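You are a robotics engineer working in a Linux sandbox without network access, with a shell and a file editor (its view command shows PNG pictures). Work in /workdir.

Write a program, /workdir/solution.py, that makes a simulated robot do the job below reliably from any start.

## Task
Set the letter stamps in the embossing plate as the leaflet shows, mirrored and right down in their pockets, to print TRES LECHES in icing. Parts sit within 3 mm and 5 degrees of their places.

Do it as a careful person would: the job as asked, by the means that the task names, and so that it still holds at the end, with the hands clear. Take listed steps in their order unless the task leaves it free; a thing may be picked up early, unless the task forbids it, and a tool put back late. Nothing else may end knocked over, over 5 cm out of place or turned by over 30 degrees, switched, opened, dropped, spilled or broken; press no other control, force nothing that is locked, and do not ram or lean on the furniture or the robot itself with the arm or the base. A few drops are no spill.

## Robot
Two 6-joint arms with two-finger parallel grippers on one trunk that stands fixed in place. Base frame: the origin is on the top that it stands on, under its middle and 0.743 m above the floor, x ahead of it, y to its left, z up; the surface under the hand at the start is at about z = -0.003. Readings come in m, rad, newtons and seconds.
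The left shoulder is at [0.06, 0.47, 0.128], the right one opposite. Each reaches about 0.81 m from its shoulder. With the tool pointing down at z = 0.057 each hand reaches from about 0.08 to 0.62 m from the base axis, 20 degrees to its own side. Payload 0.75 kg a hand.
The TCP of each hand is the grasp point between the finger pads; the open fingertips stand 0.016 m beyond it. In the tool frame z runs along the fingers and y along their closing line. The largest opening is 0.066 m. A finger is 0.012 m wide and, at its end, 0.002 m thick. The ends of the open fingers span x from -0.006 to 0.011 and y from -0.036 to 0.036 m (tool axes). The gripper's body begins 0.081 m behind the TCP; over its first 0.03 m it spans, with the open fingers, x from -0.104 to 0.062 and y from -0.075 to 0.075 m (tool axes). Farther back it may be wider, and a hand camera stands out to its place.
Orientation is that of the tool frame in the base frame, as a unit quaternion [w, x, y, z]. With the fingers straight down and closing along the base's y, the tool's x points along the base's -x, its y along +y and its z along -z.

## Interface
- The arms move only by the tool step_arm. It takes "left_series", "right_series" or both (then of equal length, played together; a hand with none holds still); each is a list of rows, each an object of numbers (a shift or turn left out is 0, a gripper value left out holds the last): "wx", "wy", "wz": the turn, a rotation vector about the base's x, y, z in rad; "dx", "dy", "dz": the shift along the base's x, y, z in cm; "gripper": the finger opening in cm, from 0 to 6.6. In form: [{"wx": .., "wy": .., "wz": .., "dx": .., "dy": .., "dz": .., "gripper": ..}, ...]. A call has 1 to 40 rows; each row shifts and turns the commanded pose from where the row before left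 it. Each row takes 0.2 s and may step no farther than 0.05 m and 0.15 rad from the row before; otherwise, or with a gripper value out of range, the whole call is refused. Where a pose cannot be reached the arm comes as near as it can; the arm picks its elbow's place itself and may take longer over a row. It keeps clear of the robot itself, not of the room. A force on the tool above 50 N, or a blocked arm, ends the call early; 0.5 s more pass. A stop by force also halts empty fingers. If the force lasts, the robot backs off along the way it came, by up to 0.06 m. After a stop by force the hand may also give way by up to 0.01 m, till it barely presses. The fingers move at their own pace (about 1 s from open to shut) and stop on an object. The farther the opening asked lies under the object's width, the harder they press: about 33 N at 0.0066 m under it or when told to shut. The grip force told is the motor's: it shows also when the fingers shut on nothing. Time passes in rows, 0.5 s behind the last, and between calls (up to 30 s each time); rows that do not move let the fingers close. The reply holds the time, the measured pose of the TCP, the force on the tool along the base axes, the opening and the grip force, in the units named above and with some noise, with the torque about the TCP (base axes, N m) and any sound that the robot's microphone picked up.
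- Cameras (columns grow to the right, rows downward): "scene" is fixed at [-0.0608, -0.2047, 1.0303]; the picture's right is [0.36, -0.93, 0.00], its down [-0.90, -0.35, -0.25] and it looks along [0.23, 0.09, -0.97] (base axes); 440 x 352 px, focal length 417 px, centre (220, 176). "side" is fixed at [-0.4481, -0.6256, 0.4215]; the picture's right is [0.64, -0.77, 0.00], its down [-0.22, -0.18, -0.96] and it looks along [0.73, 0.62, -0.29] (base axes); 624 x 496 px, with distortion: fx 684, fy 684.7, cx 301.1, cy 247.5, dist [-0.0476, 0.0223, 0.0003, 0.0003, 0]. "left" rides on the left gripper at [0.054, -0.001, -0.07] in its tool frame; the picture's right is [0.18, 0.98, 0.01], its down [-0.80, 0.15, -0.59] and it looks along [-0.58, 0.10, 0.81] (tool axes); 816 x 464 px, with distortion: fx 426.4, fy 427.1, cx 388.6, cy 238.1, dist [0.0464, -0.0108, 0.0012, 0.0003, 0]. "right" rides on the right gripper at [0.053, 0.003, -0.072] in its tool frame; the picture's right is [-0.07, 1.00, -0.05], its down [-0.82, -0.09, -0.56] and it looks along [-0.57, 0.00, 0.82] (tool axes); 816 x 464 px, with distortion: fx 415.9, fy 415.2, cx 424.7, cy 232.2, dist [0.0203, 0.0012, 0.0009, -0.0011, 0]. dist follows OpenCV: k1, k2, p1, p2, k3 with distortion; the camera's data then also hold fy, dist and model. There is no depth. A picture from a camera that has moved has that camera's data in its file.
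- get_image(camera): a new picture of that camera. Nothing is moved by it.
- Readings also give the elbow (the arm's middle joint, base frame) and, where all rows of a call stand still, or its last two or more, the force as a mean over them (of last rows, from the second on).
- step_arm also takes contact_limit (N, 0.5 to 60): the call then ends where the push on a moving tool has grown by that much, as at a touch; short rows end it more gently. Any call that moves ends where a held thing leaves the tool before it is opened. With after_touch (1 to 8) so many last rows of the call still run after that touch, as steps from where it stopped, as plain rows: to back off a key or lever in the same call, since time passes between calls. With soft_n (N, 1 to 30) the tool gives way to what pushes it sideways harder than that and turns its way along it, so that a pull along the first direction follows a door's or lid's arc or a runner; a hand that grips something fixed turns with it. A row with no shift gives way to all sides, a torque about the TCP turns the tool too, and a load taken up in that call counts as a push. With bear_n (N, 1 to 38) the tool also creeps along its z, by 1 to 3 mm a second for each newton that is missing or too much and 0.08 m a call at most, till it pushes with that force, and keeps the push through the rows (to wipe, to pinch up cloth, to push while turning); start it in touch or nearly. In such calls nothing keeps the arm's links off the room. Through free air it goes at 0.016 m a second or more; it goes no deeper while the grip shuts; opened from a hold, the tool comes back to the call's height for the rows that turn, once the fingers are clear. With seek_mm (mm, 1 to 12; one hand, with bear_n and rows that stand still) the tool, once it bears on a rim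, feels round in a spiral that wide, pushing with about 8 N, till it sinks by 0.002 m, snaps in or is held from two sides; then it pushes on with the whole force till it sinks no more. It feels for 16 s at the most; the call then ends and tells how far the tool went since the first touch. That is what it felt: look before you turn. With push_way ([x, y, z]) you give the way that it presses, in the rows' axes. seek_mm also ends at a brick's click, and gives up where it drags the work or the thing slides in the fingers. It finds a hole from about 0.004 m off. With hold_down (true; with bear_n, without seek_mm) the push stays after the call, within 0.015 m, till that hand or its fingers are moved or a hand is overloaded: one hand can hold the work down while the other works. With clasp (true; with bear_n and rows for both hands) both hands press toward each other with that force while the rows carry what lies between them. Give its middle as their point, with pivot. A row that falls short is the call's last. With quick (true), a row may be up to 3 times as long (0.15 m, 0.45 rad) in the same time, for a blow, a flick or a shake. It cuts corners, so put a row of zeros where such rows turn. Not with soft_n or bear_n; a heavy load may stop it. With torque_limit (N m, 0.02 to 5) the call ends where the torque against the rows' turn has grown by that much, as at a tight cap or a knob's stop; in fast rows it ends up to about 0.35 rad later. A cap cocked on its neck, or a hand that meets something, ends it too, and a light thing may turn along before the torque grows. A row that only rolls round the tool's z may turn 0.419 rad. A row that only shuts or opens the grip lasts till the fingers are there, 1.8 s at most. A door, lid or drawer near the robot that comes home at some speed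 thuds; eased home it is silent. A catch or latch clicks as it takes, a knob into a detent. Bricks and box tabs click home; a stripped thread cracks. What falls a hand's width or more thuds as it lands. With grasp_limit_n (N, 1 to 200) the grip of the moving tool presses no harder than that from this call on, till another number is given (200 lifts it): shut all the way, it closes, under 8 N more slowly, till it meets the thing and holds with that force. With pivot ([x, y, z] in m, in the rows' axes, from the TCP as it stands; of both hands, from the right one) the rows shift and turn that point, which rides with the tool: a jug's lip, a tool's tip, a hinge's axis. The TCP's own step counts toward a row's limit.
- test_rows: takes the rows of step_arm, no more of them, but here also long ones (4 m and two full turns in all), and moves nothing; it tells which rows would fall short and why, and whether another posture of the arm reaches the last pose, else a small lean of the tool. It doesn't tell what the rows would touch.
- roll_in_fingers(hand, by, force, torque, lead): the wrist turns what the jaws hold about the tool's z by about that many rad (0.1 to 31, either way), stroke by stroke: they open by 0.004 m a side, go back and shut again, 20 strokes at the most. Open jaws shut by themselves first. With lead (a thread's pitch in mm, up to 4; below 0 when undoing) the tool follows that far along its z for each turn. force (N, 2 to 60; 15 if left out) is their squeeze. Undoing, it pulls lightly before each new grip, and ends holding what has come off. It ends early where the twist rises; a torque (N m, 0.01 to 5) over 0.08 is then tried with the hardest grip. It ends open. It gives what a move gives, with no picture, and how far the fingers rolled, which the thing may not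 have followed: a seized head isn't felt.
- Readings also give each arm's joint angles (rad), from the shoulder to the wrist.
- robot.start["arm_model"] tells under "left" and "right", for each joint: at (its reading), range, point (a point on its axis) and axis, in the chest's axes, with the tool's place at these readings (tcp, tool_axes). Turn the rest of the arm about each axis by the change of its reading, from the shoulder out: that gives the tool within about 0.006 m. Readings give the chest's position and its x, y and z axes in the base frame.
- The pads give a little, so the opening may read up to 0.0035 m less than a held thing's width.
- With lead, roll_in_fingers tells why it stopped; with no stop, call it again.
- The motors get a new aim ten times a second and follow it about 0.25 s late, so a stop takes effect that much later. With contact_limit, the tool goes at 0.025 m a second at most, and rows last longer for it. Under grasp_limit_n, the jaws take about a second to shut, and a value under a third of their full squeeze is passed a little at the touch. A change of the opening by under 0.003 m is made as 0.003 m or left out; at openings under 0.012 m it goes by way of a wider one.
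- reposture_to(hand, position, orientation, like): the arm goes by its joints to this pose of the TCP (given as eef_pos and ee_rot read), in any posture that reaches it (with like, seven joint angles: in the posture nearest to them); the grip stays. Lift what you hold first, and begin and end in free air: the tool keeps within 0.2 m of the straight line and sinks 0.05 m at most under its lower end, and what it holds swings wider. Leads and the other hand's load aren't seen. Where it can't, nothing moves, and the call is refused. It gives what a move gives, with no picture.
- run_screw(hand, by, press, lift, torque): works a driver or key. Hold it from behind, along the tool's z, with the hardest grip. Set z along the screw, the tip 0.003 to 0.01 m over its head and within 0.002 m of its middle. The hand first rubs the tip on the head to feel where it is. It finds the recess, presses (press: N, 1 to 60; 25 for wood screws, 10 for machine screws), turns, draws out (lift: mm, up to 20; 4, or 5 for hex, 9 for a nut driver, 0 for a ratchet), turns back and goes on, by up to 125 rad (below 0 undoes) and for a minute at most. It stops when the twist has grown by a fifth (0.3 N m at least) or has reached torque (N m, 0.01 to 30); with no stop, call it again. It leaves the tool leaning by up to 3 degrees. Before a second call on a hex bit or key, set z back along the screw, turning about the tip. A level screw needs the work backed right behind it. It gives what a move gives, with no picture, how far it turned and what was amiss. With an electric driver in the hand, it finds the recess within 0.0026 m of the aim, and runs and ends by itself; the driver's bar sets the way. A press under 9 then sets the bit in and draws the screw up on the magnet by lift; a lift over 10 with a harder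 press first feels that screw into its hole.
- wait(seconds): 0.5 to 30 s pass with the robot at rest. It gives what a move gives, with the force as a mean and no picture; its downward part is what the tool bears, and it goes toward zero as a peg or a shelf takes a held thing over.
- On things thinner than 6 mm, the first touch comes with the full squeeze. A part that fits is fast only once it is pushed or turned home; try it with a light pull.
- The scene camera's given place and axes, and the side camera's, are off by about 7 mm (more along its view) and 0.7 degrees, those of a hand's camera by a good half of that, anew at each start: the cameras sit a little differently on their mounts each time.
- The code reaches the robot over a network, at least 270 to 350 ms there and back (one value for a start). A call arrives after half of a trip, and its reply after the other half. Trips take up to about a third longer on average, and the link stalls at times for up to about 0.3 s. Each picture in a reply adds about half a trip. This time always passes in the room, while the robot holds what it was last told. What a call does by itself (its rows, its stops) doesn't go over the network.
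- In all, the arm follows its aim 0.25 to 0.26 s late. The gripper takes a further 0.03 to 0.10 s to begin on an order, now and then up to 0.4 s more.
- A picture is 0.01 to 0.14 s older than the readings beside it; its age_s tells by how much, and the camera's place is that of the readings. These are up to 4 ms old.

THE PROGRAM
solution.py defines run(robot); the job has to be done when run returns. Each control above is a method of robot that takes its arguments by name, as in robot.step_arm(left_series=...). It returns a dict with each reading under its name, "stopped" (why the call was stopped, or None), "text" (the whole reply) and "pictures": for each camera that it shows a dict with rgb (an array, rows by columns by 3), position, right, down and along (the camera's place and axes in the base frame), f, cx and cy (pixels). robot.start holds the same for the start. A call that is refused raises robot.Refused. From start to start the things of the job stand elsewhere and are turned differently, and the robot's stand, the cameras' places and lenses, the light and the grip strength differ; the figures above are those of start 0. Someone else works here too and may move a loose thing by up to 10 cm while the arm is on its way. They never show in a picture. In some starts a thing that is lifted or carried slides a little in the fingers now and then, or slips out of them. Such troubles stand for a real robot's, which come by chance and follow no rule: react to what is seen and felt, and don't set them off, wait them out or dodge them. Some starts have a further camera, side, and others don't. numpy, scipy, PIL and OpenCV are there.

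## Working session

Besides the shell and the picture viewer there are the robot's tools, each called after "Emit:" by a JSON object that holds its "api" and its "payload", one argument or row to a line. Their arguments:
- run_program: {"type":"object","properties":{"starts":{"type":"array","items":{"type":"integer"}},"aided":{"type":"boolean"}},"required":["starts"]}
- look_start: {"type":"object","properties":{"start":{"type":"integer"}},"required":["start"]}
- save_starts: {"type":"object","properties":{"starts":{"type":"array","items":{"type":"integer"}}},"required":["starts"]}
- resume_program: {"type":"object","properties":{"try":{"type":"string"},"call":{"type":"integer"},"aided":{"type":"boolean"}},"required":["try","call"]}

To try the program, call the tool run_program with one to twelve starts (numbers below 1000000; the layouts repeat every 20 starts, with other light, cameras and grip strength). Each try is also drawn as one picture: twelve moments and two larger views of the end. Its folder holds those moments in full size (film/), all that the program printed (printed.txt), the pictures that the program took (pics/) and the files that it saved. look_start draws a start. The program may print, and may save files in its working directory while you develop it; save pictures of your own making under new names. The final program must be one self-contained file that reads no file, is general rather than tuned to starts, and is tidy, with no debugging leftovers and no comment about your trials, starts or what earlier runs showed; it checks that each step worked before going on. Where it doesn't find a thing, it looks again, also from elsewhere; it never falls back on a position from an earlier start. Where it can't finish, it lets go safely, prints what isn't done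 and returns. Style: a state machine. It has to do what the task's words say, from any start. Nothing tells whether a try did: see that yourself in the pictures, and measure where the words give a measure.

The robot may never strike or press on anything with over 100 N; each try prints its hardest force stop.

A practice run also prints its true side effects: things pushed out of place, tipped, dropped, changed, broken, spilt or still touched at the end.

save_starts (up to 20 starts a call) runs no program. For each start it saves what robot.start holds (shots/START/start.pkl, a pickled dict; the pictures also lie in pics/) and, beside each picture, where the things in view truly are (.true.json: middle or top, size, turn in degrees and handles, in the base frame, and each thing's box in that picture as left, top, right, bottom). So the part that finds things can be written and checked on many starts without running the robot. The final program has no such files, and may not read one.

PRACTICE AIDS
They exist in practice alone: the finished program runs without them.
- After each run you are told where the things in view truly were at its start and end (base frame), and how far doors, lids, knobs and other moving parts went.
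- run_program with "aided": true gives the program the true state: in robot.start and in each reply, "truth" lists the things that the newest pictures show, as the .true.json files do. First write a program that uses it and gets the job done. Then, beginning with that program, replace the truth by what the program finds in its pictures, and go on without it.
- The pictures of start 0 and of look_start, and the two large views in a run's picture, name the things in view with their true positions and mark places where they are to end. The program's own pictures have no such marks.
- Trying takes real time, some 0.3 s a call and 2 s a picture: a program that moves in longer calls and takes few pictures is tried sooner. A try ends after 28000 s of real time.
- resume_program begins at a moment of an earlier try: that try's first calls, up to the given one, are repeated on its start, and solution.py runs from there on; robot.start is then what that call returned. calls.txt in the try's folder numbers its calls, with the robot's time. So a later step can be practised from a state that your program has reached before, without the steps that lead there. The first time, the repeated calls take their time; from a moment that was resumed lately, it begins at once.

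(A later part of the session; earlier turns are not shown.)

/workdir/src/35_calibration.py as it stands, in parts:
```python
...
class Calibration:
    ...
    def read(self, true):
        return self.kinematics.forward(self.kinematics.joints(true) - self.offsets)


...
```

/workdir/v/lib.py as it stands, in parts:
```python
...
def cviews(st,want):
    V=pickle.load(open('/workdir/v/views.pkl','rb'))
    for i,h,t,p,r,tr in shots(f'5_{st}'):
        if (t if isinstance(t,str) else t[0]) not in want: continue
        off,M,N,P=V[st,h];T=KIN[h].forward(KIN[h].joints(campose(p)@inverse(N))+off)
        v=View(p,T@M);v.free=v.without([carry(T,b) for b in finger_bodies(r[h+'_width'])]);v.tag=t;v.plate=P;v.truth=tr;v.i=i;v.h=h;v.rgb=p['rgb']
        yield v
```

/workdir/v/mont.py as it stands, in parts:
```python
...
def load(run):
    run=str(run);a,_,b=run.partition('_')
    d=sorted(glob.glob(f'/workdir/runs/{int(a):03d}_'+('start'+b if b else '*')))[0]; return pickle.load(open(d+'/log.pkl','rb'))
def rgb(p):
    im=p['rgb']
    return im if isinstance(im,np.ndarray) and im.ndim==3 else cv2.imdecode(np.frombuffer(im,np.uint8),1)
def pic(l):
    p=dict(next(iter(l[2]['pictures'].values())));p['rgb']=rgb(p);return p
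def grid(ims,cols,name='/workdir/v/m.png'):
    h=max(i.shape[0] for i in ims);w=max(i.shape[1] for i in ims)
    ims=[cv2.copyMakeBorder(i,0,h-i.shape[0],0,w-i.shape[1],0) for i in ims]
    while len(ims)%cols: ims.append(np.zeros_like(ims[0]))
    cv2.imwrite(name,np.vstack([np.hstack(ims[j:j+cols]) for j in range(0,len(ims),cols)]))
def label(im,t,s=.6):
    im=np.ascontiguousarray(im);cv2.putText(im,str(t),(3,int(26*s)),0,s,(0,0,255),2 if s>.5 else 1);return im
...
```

```bash
cd /workdir && cat src/10_geometry.py src/20_view.py src/25_fingers.py
```

```text
"""Sets the letter stamps of TRES LECHES into the embossing plate.

The hand cameras do all the measuring: models of the plate, the stamps and the
fingers are fitted to the edges in their pictures. A state machine takes the
letters in the leaflet's order and checks each step before it goes on.
"""
from collections import namedtuple
from dataclasses import dataclass, field
from itertools import product

import cv2
import numpy as np
from scipy.optimize import least_squares
from scipy.spatial.transform import Rotation

MM = 0.001
DEG = np.pi / 180
X, Y, Z = np.eye(3)


# ---------------------------------------------------------------- geometry

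def turn(vector):
    return Rotation.from_rotvec(vector).as_matrix()


def turn_vector(rotation):
    return Rotation.from_matrix(rotation[:3, :3]).as_rotvec()


def make_pose(rotation=np.eye(3), position=(0, 0, 0)):
    pose = np.eye(4)
    pose[:3, :3], pose[:3, 3] = rotation, position
    return pose


def inverse(pose):
    return make_pose(pose[:3, :3].T, -pose[:3, :3].T @ pose[:3, 3])


def carry(pose, points):
    return np.asarray(points) @ pose[:3, :3].T + pose[:3, 3]


def shifted(pose, shift):
    return make_pose(pose[:3, :3], pose[:3, 3] + shift)


def stepped(pose, step):
    """The pose turned about its origin by step[:3] and shifted by step[3:]."""
    return make_pose(turn(step[:3]) @ pose[:3, :3], pose[:3, 3] + step[3:])


def step_between(start, end):
    return np.r_[turn_vector(end[:3, :3] @ start[:3, :3].T), end[:3, 3] - start[:3, 3]]


def length(vectors):
    return np.linalg.norm(vectors, axis=-1)


def unit(vectors):
    return vectors / np.maximum(length(vectors), 1e-12)[..., None]


def angle_between(a, b):
    return np.arccos(np.clip(unit(a) @ unit(b), -1, 1))


def heading(vector):
    return np.arctan2(vector[1], vector[0])


def wrapped(angle):
    return (angle + np.pi) % (2 * np.pi) - np.pi


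def pointing_down(yaw):
    """The tool's orientation with the fingers down and its camera facing along yaw."""
    return turn(yaw * Z) @ turn(np.pi * Y)


# -------------------------------------------------------------- kinematics

class Kinematics:
    """A six-joint arm with a spherical wrist, sized from the robot's arm model."""

    def __init__(self, model, chest):
        points = np.array(model["point"])
        upper_arm = points[3] - points[1]
        self.shoulder = points[1] + chest
        self.upper = length(upper_arm)
        self.fore = length(points[5] - points[3])
        self.hand = length(model["tcp"] - points[5])
        outward = np.cross(model["axis"][1], Z)
        self.crank = np.arctan2(upper_arm @ outward, upper_arm[2]) - model["at"][1]
        self.limits = np.delete(np.array(model["range"]), 2, axis=0)

    def forward(self, joints):
        waist = turn(joints[0] * Z)
        upper = waist @ turn((joints[1] + self.crank) * Y)
        fore = waist @ turn((joints[1] + joints[2]) * Y)
        tool = fore @ Rotation.from_euler("ZYZ", joints[3:]).as_matrix()
        reach = upper[:, 2] * self.upper + fore[:, 2] * self.fore + tool[:, 2] * self.hand
        return make_pose(tool, self.shoulder + reach)

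    def wrist(self, pose):
        return pose[:3, 3] - pose[:3, 2] * self.hand - self.shoulder

    def joints(self, pose):
        wrist = self.wrist(pose)
        span = min(length(wrist), self.upper + self.fore - 1e-6)
        lean = angle_between(wrist, Z)
        excess = self.upper ** 2 - self.fore ** 2
        upper = lean - np.arccos((span ** 2 + excess) / (2 * span * self.upper))
        fore = lean + np.arccos((span ** 2 - excess) / (2 * span * self.fore))
        hand = (turn(heading(wrist) * Z) @ turn(fore * Y)).T @ pose[:3, :3]
        return np.array([heading(wrist), upper - self.crank, fore - upper + self.crank,
                         np.arctan2(hand[1, 2], hand[0, 2]), np.arccos(np.clip(hand[2, 2], -1, 1)),
                         np.arctan2(hand[2, 1], -hand[2, 0])])

    def reaches(self, pose, slack=1.0):
        """Whether the pose is in reach with room left for corrections."""
        joints = self.joints(pose)
        margin = slack * np.array([0.1, 0.05, 0.1, 0.1, 0.05, 0.15])
        return bool(length(self.wrist(pose)) < self.upper + self.fore - slack * 0.025
                    and np.all(joints > self.limits[:, 0] + margin)
                    and np.all(joints < self.limits[:, 1] - margin)
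                    and joints[4] > 0.25 * slack and abs(joints[3]) < 1.9)


# ------------------------------------------------- pictures and edge fitting

# Points on a model's visible edges. 'across' points to the side that is
# brighter (polarity 1), darker (-1) or just of another colour (0).
Edges = namedtuple("Edges", "points along across polarity weight")
Fit = namedtuple("Fit", "pose edges seen support error")


def edge(start, end, count, across, polarity=0, weight=1.0, inset=0.12):
    start, end = np.asarray(start, float), np.asarray(end, float)
    share = inset + (1 - 2 * inset) * (np.arange(count)[:, None] + 0.5) / count
    ones = np.ones(count)
    return Edges(start + share * (end - start), np.outer(ones, unit(end - start)),
                 np.outer(ones, across), polarity * ones, weight * ones)


def join(parts):
    return Edges(*map(np.concatenate, zip(*parts)))


def select(edges, chosen):
    return Edges(*(column[chosen] for column in edges))


def sample(image, pixels):
    """The image's values at the pixels; zero outside it."""
    grid = np.clip(pixels, -1e4, 1e4).astype(np.float32)
    values = cv2.remap(image, grid.reshape(len(grid), -1, 2), None, cv2.INTER_LINEAR)
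    return values.reshape(grid.shape[:-1] + image.shape[2:])


class View:
    """A picture with its lens, the camera's pose and the part that no finger hides."""

    def __init__(self, picture, pose):
        self.pose = pose
        self.focal = np.array([picture["f"], picture.get("fy", picture["f"])])
        self.centre = np.array([picture["cx"], picture["cy"]])
        self.distortion = np.array(picture.get("dist", np.zeros(5)), float)
        self.image = cv2.GaussianBlur(np.asarray(picture["rgb"], np.float32), (0, 0), 0.8)
        self.slopes = [cv2.Sobel(self.image, -1, *order, scale=1 / 8) for order in ((1, 0), (0, 1))]
        self.free = np.zeros(self.image.shape[:2], np.uint8)
        self.free[3:-3, 3:-3] = 1

    @property
    def eye(self):
        return self.pose[:3, 3]

    def project(self, points):
        local = carry(inverse(self.pose), points)
        depth = np.maximum(local[..., 2], 1e-4)
        x, y = local[..., 0] / depth, local[..., 1] / depth
        k1, k2, p1, p2, _ = self.distortion
        r2 = x * x + y * y
        near = np.minimum(r2, 2.5)
        radial = 1 + k1 * near + k2 * near * near
        skew = np.stack([2 * p1 * x * y + p2 * (r2 + 2 * x * x), 2 * p2 * x * y + p1 * (r2 + 2 * y * y)], -1)
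        return (np.stack([x * radial, y * radial], -1) + skew * (r2 < 2.5)[..., None]) * self.focal + self.centre

    def ray(self, pixel):
        flat = ((np.asarray(pixel, float) - self.centre) / self.focal).reshape(1, 1, 2)
        x, y = cv2.undistortPoints(flat, np.eye(3), self.distortion)[0, 0]
        return unit(self.pose[:3, :3] @ [x, y, 1])

    def at_height(self, pixel, height):
        ray = self.ray(pixel)
        return self.eye + ray * (height - self.eye[2]) / min(ray[2], -1e-3)

    def scale_at(self, points):
        """Pixels per metre."""
        return self.focal[0] / np.maximum(carry(inverse(self.pose), points)[..., 2], 0.01)

    def cover(self, corners, margin=0):
        """The pixels that a convex body covers."""
        mask = np.zeros_like(self.free)
        hull = cv2.convexHull(np.clip(self.project(corners), -2e4, 2e4).round().astype(np.int32))
        cv2.fillConvexPoly(mask, hull, 1)
        if margin:
            cv2.polylines(mask, [hull], True, 1, 2 * margin)
        return mask

    def without(self, bodies, margin=3):
        free = self.free.copy()
        for corners in bodies:
            free[self.cover(corners, margin) > 0] = 0
        return free

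    def sees(self, points):
        return sample(self.free, self.project(points)) > 0

    def contrast(self, pixels, normals, polarity):
        """How strongly the picture has an edge of that direction and polarity there."""
        right, down = (sample(slope, pixels) for slope in self.slopes)
        across = right * normals[..., :1] + down * normals[..., 1:]
        along = down * normals[..., :1] - right * normals[..., 1:]
        strength = np.where(polarity == 0, length(across) / np.sqrt(3), polarity * across.mean(-1))
        return np.maximum(strength, 0) * (length(along) < 0.5 * length(across))

    def trace(self, pose, edges):
        """The edge points in space and in the picture, with their normals in the picture."""
        points = carry(pose, edges.points)
        pixels = self.project(points)
        along = self.project(carry(pose, edges.points + 1e-4 * edges.along)) - pixels
        across = self.project(carry(pose, edges.points + 1e-4 * edges.across)) - pixels
        normals = unit(along[:, ::-1] * [-1, 1])
        return points, pixels, normals * np.where((normals * across).sum(1) < 0, -1, 1)[:, None]


def find_edges(view, pixels, normals, polarity, span, free):
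    """Searches along each normal; gives the offset and the strength of the edge found."""
    offsets = np.arange(-np.ceil(span) - 1, np.ceil(span) + 1.5)
    line = pixels[:, None] + offsets[None, :, None] * normals[:, None]
    contrast = view.contrast(line, normals[:, None], polarity[:, None])
    before, middle, after = contrast[:, :-2], contrast[:, 1:-1], contrast[:, 2:]
    peaks = (middle >= before) & (middle > after) & (sample(free, line[:, 1:-1]) > 0)
    merit = peaks * np.sqrt(middle) * np.exp(-0.7 * (offsets[1:-1] / span) ** 2)
    best = np.arange(len(pixels)), merit.argmax(1)
    bend = np.maximum(2 * middle[best] - before[best] - after[best], 1e-6)
    fraction = np.clip((after[best] - before[best]) / (2 * bend), -0.5, 0.5)
    return offsets[1:-1][best[1]] + fraction, middle[best] * peaks[best]


def fit_edges(view, pose, outline, spans, spread, prior=None, free=None):
    """Moves the pose till the model's outline lies on the picture's edges.

    outline(eye) gives the edges seen from a point in the model's frame, spans
    are the search ranges in pixels, and spread tells how far the pose may be
    expected to lie from the prior (three turns, three shifts).
    """
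    prior = pose if prior is None else prior
    free = view.free if free is None else free
    stiffness = np.diag(1 / np.square(spread))
    for span in spans:
        edges = outline(carry(inverse(pose), view.eye))
        points, pixels, normals = view.trace(pose, edges)
        seen = sample(free, pixels) > 0
        offset, strength = find_edges(view, pixels, normals, edges.polarity, span, free)
        clarity = seen * np.clip((strength - 1.0) / 2.5, 0, 1)
        gain = np.stack([((view.project(points + 1e-4 * axis) - pixels) * normals).sum(1) / 1e-4
                         for axis in np.eye(3)], 1)
        jacobian = np.hstack([np.cross(points - pose[:3, 3], gain), gain])
        pull = stiffness @ step_between(pose, prior)
        step = np.zeros(6)
        for tolerance in span * np.array([0.8, 0.5, 0.35, 0.3]):
            miss = offset - jacobian @ step
            weight = clarity * edges.weight / (1 + (miss / tolerance) ** 2) ** 2 / (0.3 + 0.2 * span) ** 2
            information = jacobian.T @ (jacobian * weight[:, None]) + stiffness
            step = np.linalg.solve(information, jacobian.T @ (weight * offset) + pull)
        pose = stepped(pose, step)
    support = clarity * np.exp(-0.5 * ((offset - jacobian @ step) / (0.5 * spans[-1])) ** 2)
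    return Fit(pose, edges, seen, support, np.sqrt(np.diag(np.linalg.inv(information))))


def share_found(fit, chosen=True):
    """The share of the visible edge points, of all or of those chosen, that the picture bears out."""
    weight = fit.edges.weight * fit.seen * chosen
    return (weight * fit.support).sum() / max(weight.sum(), 1e-6)


def ground_grid(low, high, cell, height):
    x, y = np.meshgrid(np.arange(low[0], high[0], cell), np.arange(low[1], high[1], cell), indexing="ij")
    return np.stack([x, y, np.full_like(x, height)], -1)


# -------------------------------------------------------------- the fingers
# In the tool's frame.

FULL_OPENING = 66 * MM
FINGERTIPS = np.array([3.5, 0, 16]) * MM


def on_finger(points, side, opening):
    """Points given in mm, y outward from a finger's pad, in the tool's frame."""
    return (np.array(points) * MM + opening / 2 * Y) * [1, side, 1]


def finger_outline(opening):
    parts = []
    for side in (1, -1):
        front, back, back_root, front_root = on_finger(
            [(9.3, 0, 16), (-1.4, 0, 16), (-6.3, 0, -14), (15.8, 11.3, -14)], side, opening)
        parts += [edge(front, back, 10, -side * Y, 1), edge(back, back_root, 14, -X, 1),
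                  edge(front, front_root, 14, X + Z, 1)]
    return join(parts)


def finger_bodies(opening):
    blade = [(9.3, 0, 16), (-1.4, 0, 16), (-13.1, 0, -55), (24.7, 0, -55), (24.7, 27, -55), (-13.1, 27, -55)]
    root = [(x, y, z) for x in (-10, 18) for y, z in ((10, -28), (29, -30), (40, -42), (40, -55), (10, -55))]
    return [on_finger(body, side, opening) for body in (blade, root) for side in (1, -1)]


def locate_camera(picture, mount, opening):
    """The camera's true pose on the tool, from where it sees the fingers, and how sure that is."""
    outline = finger_outline(opening)
    fit = fit_edges(View(picture, mount), np.eye(4), lambda eye: outline, (50, 50, 30, 12, 6, 3, 2),
                    np.r_[[0.4 * DEG] * 3, [4 * MM] * 3])
    return inverse(fit.pose) @ mount, share_found(fit)
```

```bash
cd /workdir && cat src/30_plate.py src/35_calibration.py src/40_stamps.py
```

```text
# ---------------------------------------------------------------- the plate
# Its frame: the origin amid the top face, x to the reader's right, y away from the reader.

WORDS = ("TRES", "LECHES")
PLATE_HALF = np.array([98, 60]) * MM
PLATE_HEIGHT = 19 * MM
POCKET_HALF = np.array([10.4, 12.4]) * MM
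POCKET_DEPTH = 8 * MM
POCKET_PITCH = 27 * MM
ROW_OFFSETS = (28 * MM, -28 * MM)

# In the leaflet's order: each word is set from right to left.
LETTERS = "".join(WORDS)
POCKETS = np.array([[((len(word) - 1) / 2 - place) * POCKET_PITCH, row, 0]
                    for word, row in zip(WORDS, ROW_OFFSETS) for place in range(len(word))])
SIDES = ((X, Y), (-X, Y), (Y, X), (-Y, X))


def rectangle(centre, half, spacing, **looks):
    half = np.r_[half, 0]
    return join([edge(centre + (out - along) * half, centre + (out + along) * half,
                      int(2 * along @ half / spacing), out, **looks) for out, along in SIDES])


PLATE_BORDER = rectangle(np.zeros(3), PLATE_HALF, 4 * MM, weight=0.5, inset=0.03)
POCKET_RIMS = join([rectangle(centre, POCKET_HALF, 3 * MM, polarity=1) for centre in POCKETS])


def plate_outline(eye):
    return join([PLATE_BORDER, POCKET_RIMS])


def bold_plate_outline(eye):
    """Without the far rims, which a wide search may mistake for the edges of the pockets' floors."""
    near = ((eye - POCKET_RIMS.points) * POCKET_RIMS.across).sum(1) > -0.15 * eye[2]
    return join([PLATE_BORDER, select(POCKET_RIMS, near)])


def plate_pattern(yaw, cell):
    """How bright the plate and a strip around it are from above, and where that is known."""
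    reach = np.ceil(0.135 / cell) * cell
    local = ground_grid([-reach] * 2, [reach + cell / 2] * 2, cell, 0) @ turn(yaw * Z)
    outside = (np.abs(local[..., :2]) - PLATE_HALF).max(-1)
    pattern = np.where(outside < 0, 1.0, 0.55)
    for centre in POCKETS:
        pattern[(np.abs(local - centre)[..., :2] < POCKET_HALF).all(-1)] = 0.1
    known = outside < 16 * MM
    return (pattern * known).astype(np.float32), known.astype(np.float32)


def plate_guesses(view, height, free, count=4):
    """Likely poses of the plate, from correlating its pattern with the picture laid flat."""
    cell = 2.5 * MM
    grid = ground_grid((-0.1, -0.45), (0.65, 0.45), cell, height)
    pixels = view.project(grid)
    valid = (sample(free, pixels) > 0).astype(np.float32)
    tone = sample(view.image, pixels).min(-1) * valid / 255
    best, best_yaw = np.zeros_like(tone), np.zeros_like(tone)
    for yaw in np.arange(-150, -29, 4) * DEG:
        pattern, known = plate_pattern(yaw, cell)
        area, p, pp, t, tt, pt = (cv2.filter2D(image, -1, kernel, borderType=cv2.BORDER_CONSTANT)
                                  for image, kernel in ((valid, known), (valid, pattern), (valid, pattern ** 2),
                                                        (tone, known), (tone ** 2, known), (tone, pattern)))
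        area = np.maximum(area, 1)
        variance = np.maximum(pp - p * p / area, 1) * np.maximum(tt - t * t / area, 1)
        merit = (pt - p * t / area) / np.sqrt(variance) * np.minimum(area / (0.3 * known.sum()), 1)
        best_yaw[merit > best] = yaw
        best = np.maximum(best, merit)
    for _ in range(count):
        peak = np.unravel_index(best.argmax(), best.shape)
        yield make_pose(turn(best_yaw[peak] * Z), grid[peak])
        best[length(grid - grid[peak]) < 15 * MM] = 0


def fit_plate(view, guess, free, doubt):
    """The plate near a guess, or None; doubt scales how far off the camera's pose may be."""
    spread = np.array([doubt * DEG, doubt * DEG, 10 * DEG, 10 * MM, 10 * MM, 2 * doubt * MM])
    wide = np.clip(5 * MM * view.scale_at(guess[:3, 3]), 6, 16)
    rough = fit_edges(view, guess, bold_plate_outline, (wide, wide, wide / 2, 3), spread, free=free)
    fit = fit_edges(view, rough.pose, plate_outline, (3, 2, 2), spread, guess, free)
    rims = fit.edges.polarity == 1
    if fit.support.sum() > 45 and share_found(fit, ~rims) > 0.4 and share_found(fit) > 0.68:
        return fit
    return None


def find_plate(view, height, guess=None, hidden_by=(), doubt=1.0):
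    """The plate's fit, looked for at the guess first and then all over the picture, or None."""
    free = view.without(hidden_by)
    fit = None if guess is None else fit_plate(view, guess, free, doubt)
    if fit is not None and share_found(fit) > 0.85:
        return fit
    fits = [fit] + [fit_plate(view, other, free, doubt) for other in plate_guesses(view, height, free)]
    return max(filter(None, fits), key=lambda found: (2 * found.support - found.seen).sum(), default=None)


# -------------------------------------------------------------- calibration

JOINT_SPREAD = np.array([1.2, 0.8, 1.0, 2.5, 1.8, 2.5]) * DEG
MOUNT_SPREAD = np.r_[[0.4 * DEG] * 3, [0.5 * MM] * 3]
SIGHTING_SPREAD = np.r_[[0.15 * DEG] * 3, [0.3 * MM] * 3]

Sighting = namedtuple("Sighting", "calibration joints plate error")


class Calibration:
    """An arm's joint offsets and its camera's mount: they turn readings into true poses."""

    def __init__(self, kinematics, mount):
        self.kinematics, self.mount = kinematics, mount
        self.offsets = np.zeros(6)

    def true(self, read):
        return self.kinematics.forward(self.kinematics.joints(read) + self.offsets)

    def read(self, true):
        return self.kinematics.forward(self.kinematics.joints(true) - self.offsets)


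def calibrate(calibrations, sightings, plate):
    """Adjusts the calibrations till all sightings agree on one level plate; gives that, or None."""
    def unpack(values):
        level = make_pose(turn((heading(plate[:3, 0]) + values[0] * DEG) * Z), plate[:3, 3] + values[1:4] * MM)
        return level, {calibration: (part[:6] * JOINT_SPREAD, stepped(calibration.mount, part[6:] * MOUNT_SPREAD))
                       for calibration, part in zip(calibrations, values[4:].reshape(-1, 12))}

    def misfits(values):
        level, settings = unpack(values)
        rows = []
        for calibration, joints, seen, error in sightings:
            offsets, mount = settings[calibration]
            miss = step_between(level, calibration.kinematics.forward(joints + offsets) @ mount @ seen)
            rows.append(miss / np.hypot(2 * error, SIGHTING_SPREAD))
        return np.array(rows)

    def residuals(values):
        return np.r_[misfits(values).ravel(), values[4:]]

    values = least_squares(residuals, np.zeros(4 + 12 * len(calibrations)), method="lm", max_nfev=200).x
    values = least_squares(residuals, values, loss="cauchy", f_scale=3, max_nfev=12).x
    agreed = np.abs(misfits(values)).max(1) < 6
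    if any(np.mean([ok for ok, sighting in zip(agreed, sightings) if sighting.calibration is calibration]) < 0.75
           for calibration in calibrations):
        return None
    level, settings = unpack(values)
    for calibration, setting in settings.items():
        calibration.offsets, calibration.mount = setting
    return level


# --------------------------------------------------------------- the stamps
# A stamp's frame: the origin amid its body, the mirrored letter on +z with its head toward +y.

STAMP_HALF = np.array([10, 12, 9]) * MM
STAMP_CORNERS = np.array(list(product((-1, 1), repeat=3))) * STAMP_HALF
STAMP_HULL = np.vstack([STAMP_CORNERS, STAMP_CORNERS[1::2] * [0.7, 0.8, 1.22]])
ROUNDING = 1.3 * MM
STROKE_RADIUS = 1.3 * MM
STROKE_HEIGHT = 9.8 * MM
DARK_LETTERS = "E"
SYMMETRIC_LETTERS = "SH"


def arc(x, y, rx, ry, start, end):
    return [(x + rx * np.cos(a), y + ry * np.sin(a)) for a in np.linspace(start, end, 16) * DEG]


STROKES = {
    "T": [[(-6.5, 8.25), (6.5, 8.25)], [(0, 8.25), (0, -8.25)]],
    "R": [[(5.7, 8.25), (5.7, -8.25)], [(5.7, 8.25)] + arc(0, 4.12, 5.65, 4.12, 90, 270) + [(5.7, 0)],
          [(0, 0), (-5.75, -8.25)]],
    "E": [[(5.7, 8.25), (5.7, -8.25)], [(5.7, 8.2), (-5.7, 8.2)], [(5.7, 0), (-3.4, 0)], [(5.7, -8.2), (-5.7, -8.2)]],
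    "S": [arc(0, 4.1, 5.6, 4.1, 155, -55) + arc(0, -4.1, 5.6, 4.1, 125, 335)],
    "L": [[(5, 8.25), (5, -8.25)], [(5, -8.25), (-5.7, -8.25)]],
    "C": [arc(-0.4, 0, 6.35, 8.2, 135, -135)],
    "H": [[(5.7, 8.25), (5.7, -8.25)], [(-5.7, 8.25), (-5.7, -8.25)], [(5.7, 0), (-5.7, 0)]],
    "A": [[(0, 8.25), (6.3, -8.25)], [(0, 8.25), (-6.3, -8.25)], [(4.2, -2.8), (-4.2, -2.8)]],
    "P": [[(5.7, 8.25), (5.7, -8.25)], [(5.7, 8.25)] + arc(0, 3.7, 5.7, 4.55, 90, 270) + [(5.7, -0.85)]],
}


def stroke_edges(letter):
    """Both sides of a letter's round strokes, as points on their axes."""
    lines = []
    for stroke in STROKES[letter]:
        corners = np.c_[np.array(stroke) * MM, np.full(len(stroke), STROKE_HEIGHT)]
        run = np.r_[0, np.cumsum(length(np.diff(corners, axis=0)))]
        fine = np.linspace(0, run[-1], int(run[-1] / (0.25 * MM)))
        lines.append(np.stack([np.interp(fine, run, column) for column in corners.T], 1))
    everywhere, parts = np.vstack(lines), []
    for line, side in product(lines, (1, -1)):
        points, along = line[4:-3:7], unit(np.gradient(line, axis=0))[4:-3:7]
        across, ones = side * np.cross(along, Z), np.ones(len(points))
        bare = length((points + 1.9 * MM * across)[:, None] - everywhere).min(1) > 1.75 * MM
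        parts.append(select(Edges(points, along, across, ones if letter in DARK_LETTERS else -ones, 0.6 * ones), bare))
    return join(parts)


def body_edges():
    """The body's twelve rounded edges, as points on their axes; 'across' is the sum of their faces' normals."""
    core = STAMP_HALF - ROUNDING
    outs = [np.array(out, float) for out in product((-1, 0, 1), repeat=3) if out.count(0) == 1]
    return join([edge((out - (out == 0)) * core, (out + (out == 0)) * core, 11, out, inset=0.02) for out in outs])


LETTER_EDGES = {letter: stroke_edges(letter) for letter in STROKES}
BODY_EDGES = body_edges()


def limb(edges, eye):
    """From the axis of a round edge toward where it is seen in profile."""
    sideways = unit(np.cross(edges.along, eye - edges.points))
    return sideways * np.sign((sideways * edges.across).sum(1))[:, None]


def stamp_outline(letter):
    def outline(eye):
        faces = (BODY_EDGES.across * eye > STAMP_HALF).sum(1)
        inner = (faces == 2)[:, None]
        out = np.where(inner, unit(BODY_EDGES.across), limb(BODY_EDGES, eye))
        body = select(BODY_EDGES._replace(points=BODY_EDGES.points + ROUNDING * out, across=out,
                                          weight=np.where(faces == 2, 0.15, 1.0)), faces > 0)
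        if unit(eye - STAMP_HALF * Z)[2] < 0.3:
            return body
        strokes = LETTER_EDGES[letter]
        out = limb(strokes, eye)
        return join([body, strokes._replace(points=strokes.points + STROKE_RADIUS * out, across=out)])
    return outline


def spun(tilts, step):
    """Each of the tilted orientations at every heading."""
    return [turn(yaw * Z) @ tilt for tilt in tilts for yaw in np.arange(0, 360, step) * DEG]


UPRIGHT = spun([np.eye(3)], 6)
TUMBLED = spun([turn(tilt * np.array([np.cos(way), np.sin(way), 0]))
                for tilt in np.arange(15, 181, 15) * DEG
                for way in np.linspace(0, 2 * np.pi, max(4 * round(6 * np.sin(tilt)), 1), endpoint=False)], 12)


def likely_stamp_poses(view, letter, centre, rotations, radius, count):
    """The poses near a point at which the stamp's edges best match the directions of the picture's edges."""
    scale, directions = view.scale_at(centre), 12
    half = int((radius + 22 * MM) * scale)
    corner = np.round(view.project(centre)) - half
    window = np.stack(np.meshgrid(*[np.arange(2 * half + 1)] * 2), -1) + corner
    free = sample(view.free, window)
    spread = np.ones((2 * max(int(0.7 * MM * scale), 1) + 1,) * 2)
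    maps = np.zeros((3 * directions,) + free.shape, np.float32)
    for index in range(len(maps)):
        angle = index * np.pi / directions
        contrast = view.contrast(window, np.array([np.cos(angle), np.sin(angle)], np.float32),
                                 int(index < 2 * directions))
        clarity = cv2.dilate(np.clip((contrast - 1.5) / 5, 0, 1), spread)
        maps[index] = (cv2.GaussianBlur(clarity, (0, 0), 0.5 * MM * scale) - 0.4) * free
    steps = np.round(np.arange(-radius, radius + MM / 2, MM) * scale).astype(int)
    shifts = np.array(list(product(steps, steps)))
    outline, found = stamp_outline(letter), []
    for rotation in rotations:
        pose = make_pose(rotation, centre)
        edges = select(outline(carry(inverse(pose), view.eye)), slice(None, None, 2))
        _, pixels, normals = view.trace(pose, edges)
        way = np.round(np.arctan2(normals[:, 1], normals[:, 0]) * directions / np.pi).astype(int)
        layer = np.where(edges.polarity == 0, 2 * directions + way % directions,
                         (way + directions * (edges.polarity < 0)) % (2 * directions))
        flat = layer * free.size + np.round(pixels - corner).astype(int) @ [1, len(free)]
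        merit = edges.weight @ maps.take(flat[:, None] + shifts @ [1, len(free)], mode="clip")
        found.append((merit.max(), rotation, shifts[merit.argmax()]))
    found.sort(key=lambda entry: -entry[0])
    distance = length(centre - view.eye)
    return [make_pose(rotation, view.eye + distance * view.ray(view.project(centre) + shift))
            for _, rotation, shift in found[:count]]


def evidence(fit):
    return (fit.edges.weight * fit.seen * (fit.support - 0.5)).sum()


def shows_letter(fit):
    strokes = fit.edges.polarity != 0
    return (fit.seen & strokes).sum() >= max(12, 0.5 * strokes.sum()) and share_found(fit, strokes) > 0.65


def convincing(fit):
    profile = fit.edges.weight == 1
    return (fit.seen & profile).sum() >= 25 and share_found(fit, profile) > 0.6 and share_found(fit) > 0.68


def fit_stamp(view, letter, guess, spread, prior=None):
    scale = view.scale_at(guess[:3, 3])
    spans = np.maximum(np.array([2.0, 1.5, 0.9, 0.6]) * MM * scale, 2)
    return fit_edges(view, guess, stamp_outline(letter), spans, spread, prior)


def best_stamp_fit(view, letter, centre, rotations, radius, count, spread):
    guesses = likely_stamp_poses(view, letter, centre, rotations, radius, count)
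    return max((fit_stamp(view, letter, guess, spread) for guess in guesses), key=evidence)


def settled(pose):
    """The pose turned so that the face nearest to level is level."""
    axis = max(np.vstack([pose[:3, :3].T, -pose[:3, :3].T]), key=lambda direction: direction[2])
    return stepped(pose, np.r_[unit(np.cross(axis, Z)) * angle_between(axis, Z), 0, 0, 0])


def find_stamp(view, letter, centre, radius=9 * MM):
    """The fit of a stamp that lies near the point, whichever way up, or None."""
    loose = np.r_[[8 * DEG] * 3, [5 * MM] * 3]
    fit = best_stamp_fit(view, letter, centre, UPRIGHT, radius, 6, loose)
    if not (shows_letter(fit) and share_found(fit) > 0.85):
        fit = max(fit, best_stamp_fit(view, letter, centre, TUMBLED, radius, 40, loose), key=evidence)
    flat = fit_stamp(view, letter, settled(fit.pose), loose * [0.05, 0.05, 1, 1, 1, 1])
    if evidence(flat) > evidence(fit) - 2:
        fit = flat
    return fit if convincing(fit) else None
```

```bash
cd /workdir && cat v/lib.py v/mont.py v/st.py exp/base.py exp/kin.py exp/e2.py
```

```text
import sys,glob;sys.path.insert(0,'/workdir/v')
from mont import *
import time
for _f in sorted(glob.glob('/workdir/src/*.py')): exec(compile(open(_f).read(),_f,'exec'))
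np.set_printoptions(linewidth=200,suppress=True)
def campose(p): return make_pose(Rotation.from_matrix(np.array([p['right'],p['down'],p['along']]).T).as_matrix(),p['position'])
def toolpose(r,h):
    q=r[h+'_ee_rot'];return make_pose(Rotation.from_quat([*q[1:],q[0]]).as_matrix(),r[h+'_eef_pos'])
def shots(run):
    L=load(run);last=L[0][2]
    for i,l in enumerate(L):
        if 'left_eef_pos' in l[2]: last=l[2]
        if l[0]=='get_image' and l[1]['camera'] in('left','right'): yield i,l[1]['camera'],l[1].get('tag'),pic(l),last,l[2].get('truth')
def draw(view,fit,zoom=1,box=None):
    im=cv2.resize(np.clip(view.image,0,255).astype(np.uint8)[:,:,::-1],None,fx=zoom,fy=zoom,interpolation=cv2.INTER_CUBIC)
    if fit is None: return im
    for u,s,k in zip(view.project(carry(fit.pose,fit.edges.points)),fit.support,fit.seen):
        if k: cv2.circle(im,tuple(np.round((u+.5)*zoom-.5).astype(int)),1,(0,255,0) if s>.5 else (255,0,255),-1)
    if box: im=cv2.getRectSubPix(im,(box,box),tuple(np.round(view.project(fit.pose[:3,3])*zoom)))
    return im
STARTS5=[0,1,4,6,7,8,13,14,16,17]
_s0=pickle.load(open('/workdir/shots/0/start.pkl','rb'))
KIN={h:Kinematics(_s0['arm_model'][h],np.array([0,0,.128])) for h in('left','right')}
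def cviews(st,want):
    V=pickle.load(open('/workdir/v/views.pkl','rb'))
    for i,h,t,p,r,tr in shots(f'5_{st}'):
        if (t if isinstance(t,str) else t[0]) not in want: continue
        off,M,N,P=V[st,h];T=KIN[h].forward(KIN[h].joints(campose(p)@inverse(N))+off)
        v=View(p,T@M);v.free=v.without([carry(T,b) for b in finger_bodies(r[h+'_width'])]);v.tag=t;v.plate=P;v.truth=tr;v.i=i;v.h=h;v.rgb=p['rgb']
        yield v
import pickle,cv2,numpy as np,sys,glob
def load(run):
    run=str(run);a,_,b=run.partition('_')
    d=sorted(glob.glob(f'/workdir/runs/{int(a):03d}_'+('start'+b if b else '*')))[0]; return pickle.load(open(d+'/log.pkl','rb'))
def rgb(p):
    im=p['rgb']
    return im if isinstance(im,np.ndarray) and im.ndim==3 else cv2.imdecode(np.frombuffer(im,np.uint8),1)
def pic(l):
    p=dict(next(iter(l[2]['pictures'].values())));p['rgb']=rgb(p);return p
def grid(ims,cols,name='/workdir/v/m.png'):
    h=max(i.shape[0] for i in ims);w=max(i.shape[1] for i in ims)
    ims=[cv2.copyMakeBorder(i,0,h-i.shape[0],0,w-i.shape[1],0) for i in ims]
    while len(ims)%cols: ims.append(np.zeros_like(ims[0]))
    cv2.imwrite(name,np.vstack([np.hstack(ims[j:j+cols]) for j in range(0,len(ims),cols)]))
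def label(im,t,s=.6):
    im=np.ascontiguousarray(im);cv2.putText(im,str(t),(3,int(26*s)),0,s,(0,0,255),2 if s>.5 else 1);return im
if __name__=='__main__':
    L=load(sys.argv[1]);sc=float(sys.argv[2]);cols=int(sys.argv[3]);ims=[]
    for i in map(int,sys.argv[4:]):
        for p in L[i][2]['pictures'].values():
            ims.append(label(cv2.resize(rgb(p)[:,:,::-1].copy(),None,fx=sc,fy=sc,interpolation=cv2.INTER_AREA),i))
    grid(ims,cols)
exec(open('/workdir/v/lib.py').read())
ims=[];R=[];COL=[]
sts=[int(a) for a in sys.argv[2:]]
for st in sts:
    for v in cviews(st,['look','hover']):
        t=v.tag[1];t=min([x for x in v.truth if x['name']==t['name']] or [t],key=lambda x:length(np.subtract(x['centre'],t['centre'])))
        c=t['name'][7].upper();t0=time.time()
        from tr import truth
        pl=[x for x in truth(st) if 'plate' in x['name']][0];sh=(v.plate[:3,3]-pl['centre'])*[1,1,0]*.5
        f=find_stamp(v,c,np.r_[t['centre'][:2],v.plate[2,3]-.005]+sh)
        if f is None:
            print(st,v.i,c,t['tilt'],'none',v.project(t['centre']).round());ims.append(label(cv2.getRectSubPix(draw(v,None,2),(220,220),tuple(v.project(t['centre'])*2)),f'{st} {v.i}'));continue
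        tilt=angle_between(f.pose[:3,2],Z)/DEG;dy=wrapped((heading(f.pose[:3,0])-t['yaw']*DEG)*(2 if c in 'SH' else 1))/DEG
        R.append([share_found(f),share_found(f,f.edges.weight==1),share_found(f,f.edges.polarity!=0),(f.pose[2,3]-t['centre'][2])/MM+1,abs(dy),time.time()-t0])
        if t['tilt'] or tilt>3 or abs(dy)>5 or not shows_letter(f):
            print(st,v.i,c,t['tilt'],round(tilt),round(dy),np.round(R[-1],2),shows_letter(f));ims.append(label(draw(v,f,2,220),f'{st} {v.i}'))
print(len(R),np.percentile(R,[0,5,50,95,100],axis=0).T.round(2).tolist())
pickle.dump(ims,open(f'v/ims{sys.argv[1]}.pkl','wb'))
import numpy as np, pickle, time
from scipy.spatial.transform import Rotation as Rot
LOG=[]
class Rec:
    def __init__(s,robot):
        s.r=robot; s.start=robot.start; s.Refused=robot.Refused; s.last=robot.start
        LOG.append(('start',{},robot.start))
    def __getattr__(s,n):
        def f(**k):
            r=getattr(s.r,n)(**k); LOG.append((n,k,r))
            if 'left_eef_pos' in r: s.last=r
            return r
        return f
    def save(s):
        import cv2
        for l in LOG:
            for p in l[2].get("pictures",{}).values(): p["rgb"]=cv2.imencode(".png",p["rgb"])[1].tobytes()
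        pickle.dump(LOG,open("log.pkl","wb"))
def pose(r,h):
    q=r[h+'_ee_rot']; return np.array(r[h+'_eef_pos']),Rot.from_quat([*q[1:],q[0]])
def down(yaw,tilt=0): return Rot.from_euler('z',yaw,degrees=True)*Rot.from_euler('y',180+tilt,degrees=True)
class Arm:
    def __init__(s,robot,h):
        s.r=robot;s.h=h;s.p,s.R=pose(robot.start,h)
    def go(s,p=None,R=None,g=None,still=0,step=0.03,**k):
        p=s.p if p is None else np.array(p,float);R=s.R if R is None else R
        w=(R*s.R.inv()).as_rotvec();d=p-s.p
        n=int(max(1,np.ceil(np.linalg.norm(d)/step),np.ceil(np.linalg.norm(w)/0.12)))
        row=dict(zip(['dx','dy','dz','wx','wy','wz'],map(float,[*(d*100/n),*(w/n)])))
        if g is not None: row['gripper']=g
        r=s.r.step_arm(**{s.h+'_series':[row]*n+[{}]*still},**k);s.p,s.R=p,R
        s.show(r);return r
    def show(s,r):
        pm,Rm=pose(r,s.h);h=s.h
        print(len(LOG)-1,r['time'],h[0],'cmd',np.round(s.p*1000,1),'err',np.round((pm-s.p)*1000,1),np.round(np.degrees((Rm*s.R.inv()).as_rotvec()),1),'F',r[h+'_contact_force'],'w',r[h+'_width'],r[h+'_gripper_force'],r['stopped'] or '')
    def pic(s,c=None): 
        r=s.r.get_image(camera=c or s.h); print(len(LOG)-1,'pic',c or s.h); return r
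UPPER,FORE,HAND,CRANK=0.3059,0.3,0.1997,0.196
def RZ(a): return Rot.from_rotvec([0,0,a]).as_matrix()
def RY(a): return Rot.from_rotvec([0,a,0]).as_matrix()
def shoulder(h): return np.array([0.06,0.47 if h=='left' else -0.47,0.128])
def fk(h,q):
    A=RZ(q[0]);F=A@RY(q[1]+q[2]);R=F@RZ(q[3])@RY(q[4])@RZ(q[5])
    return shoulder(h)+A@RY(q[1]+CRANK)[:,2]*UPPER+F[:,2]*FORE+R[:,2]*HAND,R
def ik(h,p,R):
    w=p-R[:,2]*HAND-shoulder(h);d=np.linalg.norm(w)
    if d>UPPER+FORE: return None
    az=np.arctan2(w[1],w[0]);lean=np.arccos(w[2]/d)
    a=lean-np.arccos((d*d+UPPER**2-FORE**2)/(2*d*UPPER));b=lean+np.arccos((d*d+FORE**2-UPPER**2)/(2*d*FORE))
    W=(RZ(az)@RY(b)).T@R
    return np.array([az,a-CRANK,b-a+CRANK,np.arctan2(W[1,2],W[0,2]),np.arccos(W[2,2]),np.arctan2(W[2,1],-W[2,0])])
def qread(r,h):
    q=np.array(r[h+'_joint angles'])[[0,1,3,4,5,6]]
    return q*([-1,1,1,-1,1,-1] if h=='left' else 1)
def jgo(A,targets,g=None,still=0,show=False):
    """targets: list of joint vectors"""
    rows=[];q0=ik(A.h,A.p,A.R.as_matrix())
    for q in targets:
        n=1
        while True:
            P=[fk(A.h,q0+(q-q0)*k/n) for k in range(n+1)]
            D=[np.r_[(b[0]-a[0])*100,Rot.from_matrix(b[1]@a[1].T).as_rotvec()] for a,b in zip(P,P[1:])]
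            if all(np.linalg.norm(d[:3])<4.5 and np.linalg.norm(d[3:])<.145 for d in D): break
            n+=1
        rows+=[dict(zip(['dx','dy','dz','wx','wy','wz'],map(float,d))) for d in D];q0=q
    if g is not None: rows[0]['gripper']=g
    rows+=[{}]*still
    for i in range(0,len(rows),40): r=A.r.step_arm(**{A.h+'_series':rows[i:i+40]})
    A.p,R=fk(A.h,q0);A.R=Rot.from_matrix(R);LOG[-1][1]['cmd']=(A.h,A.p,R)
    if show or r['stopped'] or 'short' in r['text']: A.show(r);print([l for l in r['text'].split('\n') if 'short' in l])
    return r
def pgo(A,p,R,**k): return jgo(A,[ik(A.h,np.array(p,float),R.as_matrix())],**k)
def wrap(a): return (a+180)%360-180
def run(robot):
    r=Rec(robot);t0=time.time();rng=np.random.default_rng(int(abs(robot.start['left_eef_pos'][0])*1e4))
    def pic(A,tag):
        r.get_image(camera=A.h);LOG[-1][1]['tag']=tag
    try:
        A={h:Arm(r,h) for h in ['left','right']}
        for h,s in [('left',1),('right',-1)]: pgo(A[h],[.28,.42*s,.3],down(0))
        T=r.get_image(camera='scene')['truth']
        pl=[t for t in T if 'plate' in t['name']][0];c=np.array(pl['centre']);y=pl['yaw']
        for h,s in [('left',1),('right',-1)]:
            a=A[h];S=shoulder(h)
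            for yy,psi in [(.41,90),(.28,90),(.15,90),(.47,-90),(.35,-90),(.23,-90),(.11,-90)]:
                pgo(a,[.27,yy*s,.33],down(psi*s));pic(a,'survey')
            for dx,dy,z,psi in [(0,.12,.2,-90),(-.05,.06,.15,0),(-.02,.0,.13,70),(0,.09,.12,-90),(0,.06,.07,-90)]:
                p=np.array([c[0]+dx,c[1]+dy*s,z]);d=np.linalg.norm((p-S)[:2])
                if d>.53: p[:2]=S[:2]+(p-S)[:2]*.53/d
                pgo(a,p,down(psi*s));pic(a,'plate')
            pgo(a,a.p+[0,0,.08],a.R)
            for t in T:
                if t['name'].endswith('stamp') and t['centre'][1]*s>0:
                    p=np.array(t['centre']);az=np.degrees(np.arctan2(*(p-S)[1::-1]));u=(p-S)*[1,1,0];u/=np.linalg.norm(u)
                    if np.hypot(p[0],p[1])<.19 or np.linalg.norm((p-S)[:2])<.2: continue
                    pgo(a,p+[0,0,.13]-.04*u+rng.normal(0,.005,3),down(az));pic(a,('look',t))
                    psi=az+wrap(2*(t['yaw']-az))/2
                    pgo(a,p+[0,0,.065],down(psi));pic(a,('hover',t))
                    pgo(a,p+[0,0,.12],down(psi))
            for rad in [.3,.45,.55]:
                az=-s*1.1;q=ik(h,S*[1,1,0]+[rad*np.cos(az),rad*np.sin(az),.11],down(-90*s).as_matrix())
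                sg=np.array([1,1,-1,1,1,1])
                for d in [-.03,.0,.03,.06,0,-.03]:
                    jgo(a,[q+d*sg]);LOG[-1][1]['tag']='sweep'
            q=ik(h,S*[1,1,0]+[.5*np.cos(az),.5*np.sin(az),.09],down(-90*s).as_matrix())
            for k in range(8):
                qq=q+rng.normal(0,.003,6);jgo(a,[qq-.04*sg,qq-.04*sg,qq-.02*sg,qq-.01*sg,qq-.005*sg,qq]);LOG[-1][1]['tag']='rep'
            for k in range(12):
                a.p=a.p-[0,0,.003 if k<4 else .001];r.step_arm(**{h+'_series':[{'dz':-.3 if k<4 else -.1}]});LOG[-1][1].update(tag='desc',cmd=(h,a.p,a.R.as_matrix()))
            pgo(a,a.p+[0,0,.1],a.R);pgo(a,[.28,.42*s,.3],down(0))
    finally: r.save();print('real',time.time()-t0)
```

```bash
cd /workdir && cat > v/a.py <<'E'
exec(open('/workdir/v/lib.py').read())
ims=[]
for v in cviews(0,['survey']):
    if v.h=='left': ims.append(label(cv2.resize(v.rgb[:,:,::-1].copy(),None,fx=.75,fy=.75,interpolation=cv2.INTER_AREA),v.i))
L=load('5_0')
ims.append(pic(L[3])['rgb'][:,:,::-1].copy())
grid(ims,3)
print(L[3][2]['truth'])
E
python3 v/a.py
```

```text
[{'name': 'embossing plate', 'centre': [0.223, 0.034, 0.007], 'size': [0.196, 0.12, 0.019], 'yaw': -87.0, 'tilt': 0, 'foot_top_z': [-0.003, 0.016]}, {'name': 'letter t stamp', 'centre': [0.24, 0.236, 0.015], 'size': [0.02, 0.024, 0.02], 'yaw': 53.0, 'tilt': 0, 'foot_top_z': [0.006, 0.025]}, {'name': 'letter r stamp', 'centre': [0.249, -0.244, 0.016], 'size': [0.02, 0.024, 0.02], 'yaw': 23.0, 'tilt': 0, 'foot_top_z': [0.006, 0.026]}, {'name': 'letter e stamp', 'centre': [0.19, -0.393, 0.007], 'size': [0.02, 0.024, 0.02], 'yaw': -49.0, 'tilt': 0, 'foot_top_z': [-0.003, 0.017]}, {'name': 'letter s stamp', 'centre': [0.14, 0.311, 0.016], 'size': [0.02, 0.024, 0.02], 'yaw': -60.0, 'tilt': 0, 'foot_top_z':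 [0.006, 0.026]}, {'name': 'letter l stamp', 'centre': [0.21, 0.38, 0.015], 'size': [0.02, 0.024, 0.02], 'yaw': -97.0, 'tilt': 0, 'foot_top_z': [0.006, 0.025]}, {'name': 'letter e stamp', 'centre': [0.316, -0.323, 0.009], 'size': [0.02, 0.024, 0.02], 'yaw': 80.0, 'tilt': 90, 'foot_top_z': [-0.003, 0.021]}, {'name': 'letter c stamp', 'centre': [0.272, 0.208, 0.016], 'size': [0.02, 0.024, 0.02], 'yaw': 127.0, 'tilt': 0, 'foot_top_z': [0.006, 0.026]}, {'name': 'letter h stamp', 'centre': [0.14, -0.229, 0.015], 'size': [0.02, 0.024, 0.02], 'yaw': -91.0, 'tilt': 0, 'foot_top_z': [0.006, 0.025]}, {'name': 'letter e stamp', 'centre': [0.227, 0.333, 0.015], 'size': [0.02, 0.024, 0.02], 'yaw': -66.0, 'tilt': 0, 'foot_top_z': [0.006, 0.025]}, {'name': 'letter s stamp', 'centre': [0.304, -0.167, 0.016], 'size': [0.02, 0.024, 0.02], 'yaw': -3.0, 'tilt': 0, 'foot_top_z': [0.006, 0.026]}, {'name': 'stamp board', 'centre': [0.231, 0.28, 0.001], 'size': [0.207, 0.207, 0.008], 'yaw': -99.0, 'tilt': 0, 'foot_top_z': [-0.003, 0.006]}, {'name': 'letter board', 'centre': [0.196, -0.233, 0.001], 'size': [0.207, 0.207, 0.008], 'yaw': -95.0, 'tilt': 0, 'foot_top_z': [-0.003, 0.006]}, {'name': 'letter p stamp', 'centre': [0.165, 0.228, 0.016], 'size': [0.02, 0.024, 0.02], 'yaw': -91.0, 'tilt': 0, 'foot_top_z': [0.006, 0.026]}, {'name': 'letter a stamp', 'centre': [0.145, -0.167, 0.016], 'size': [0.02, 0.024, 0.02], 'yaw': 85.0, 'tilt': 0, 'foot_top_z': [0.006, 0.026]}]
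```

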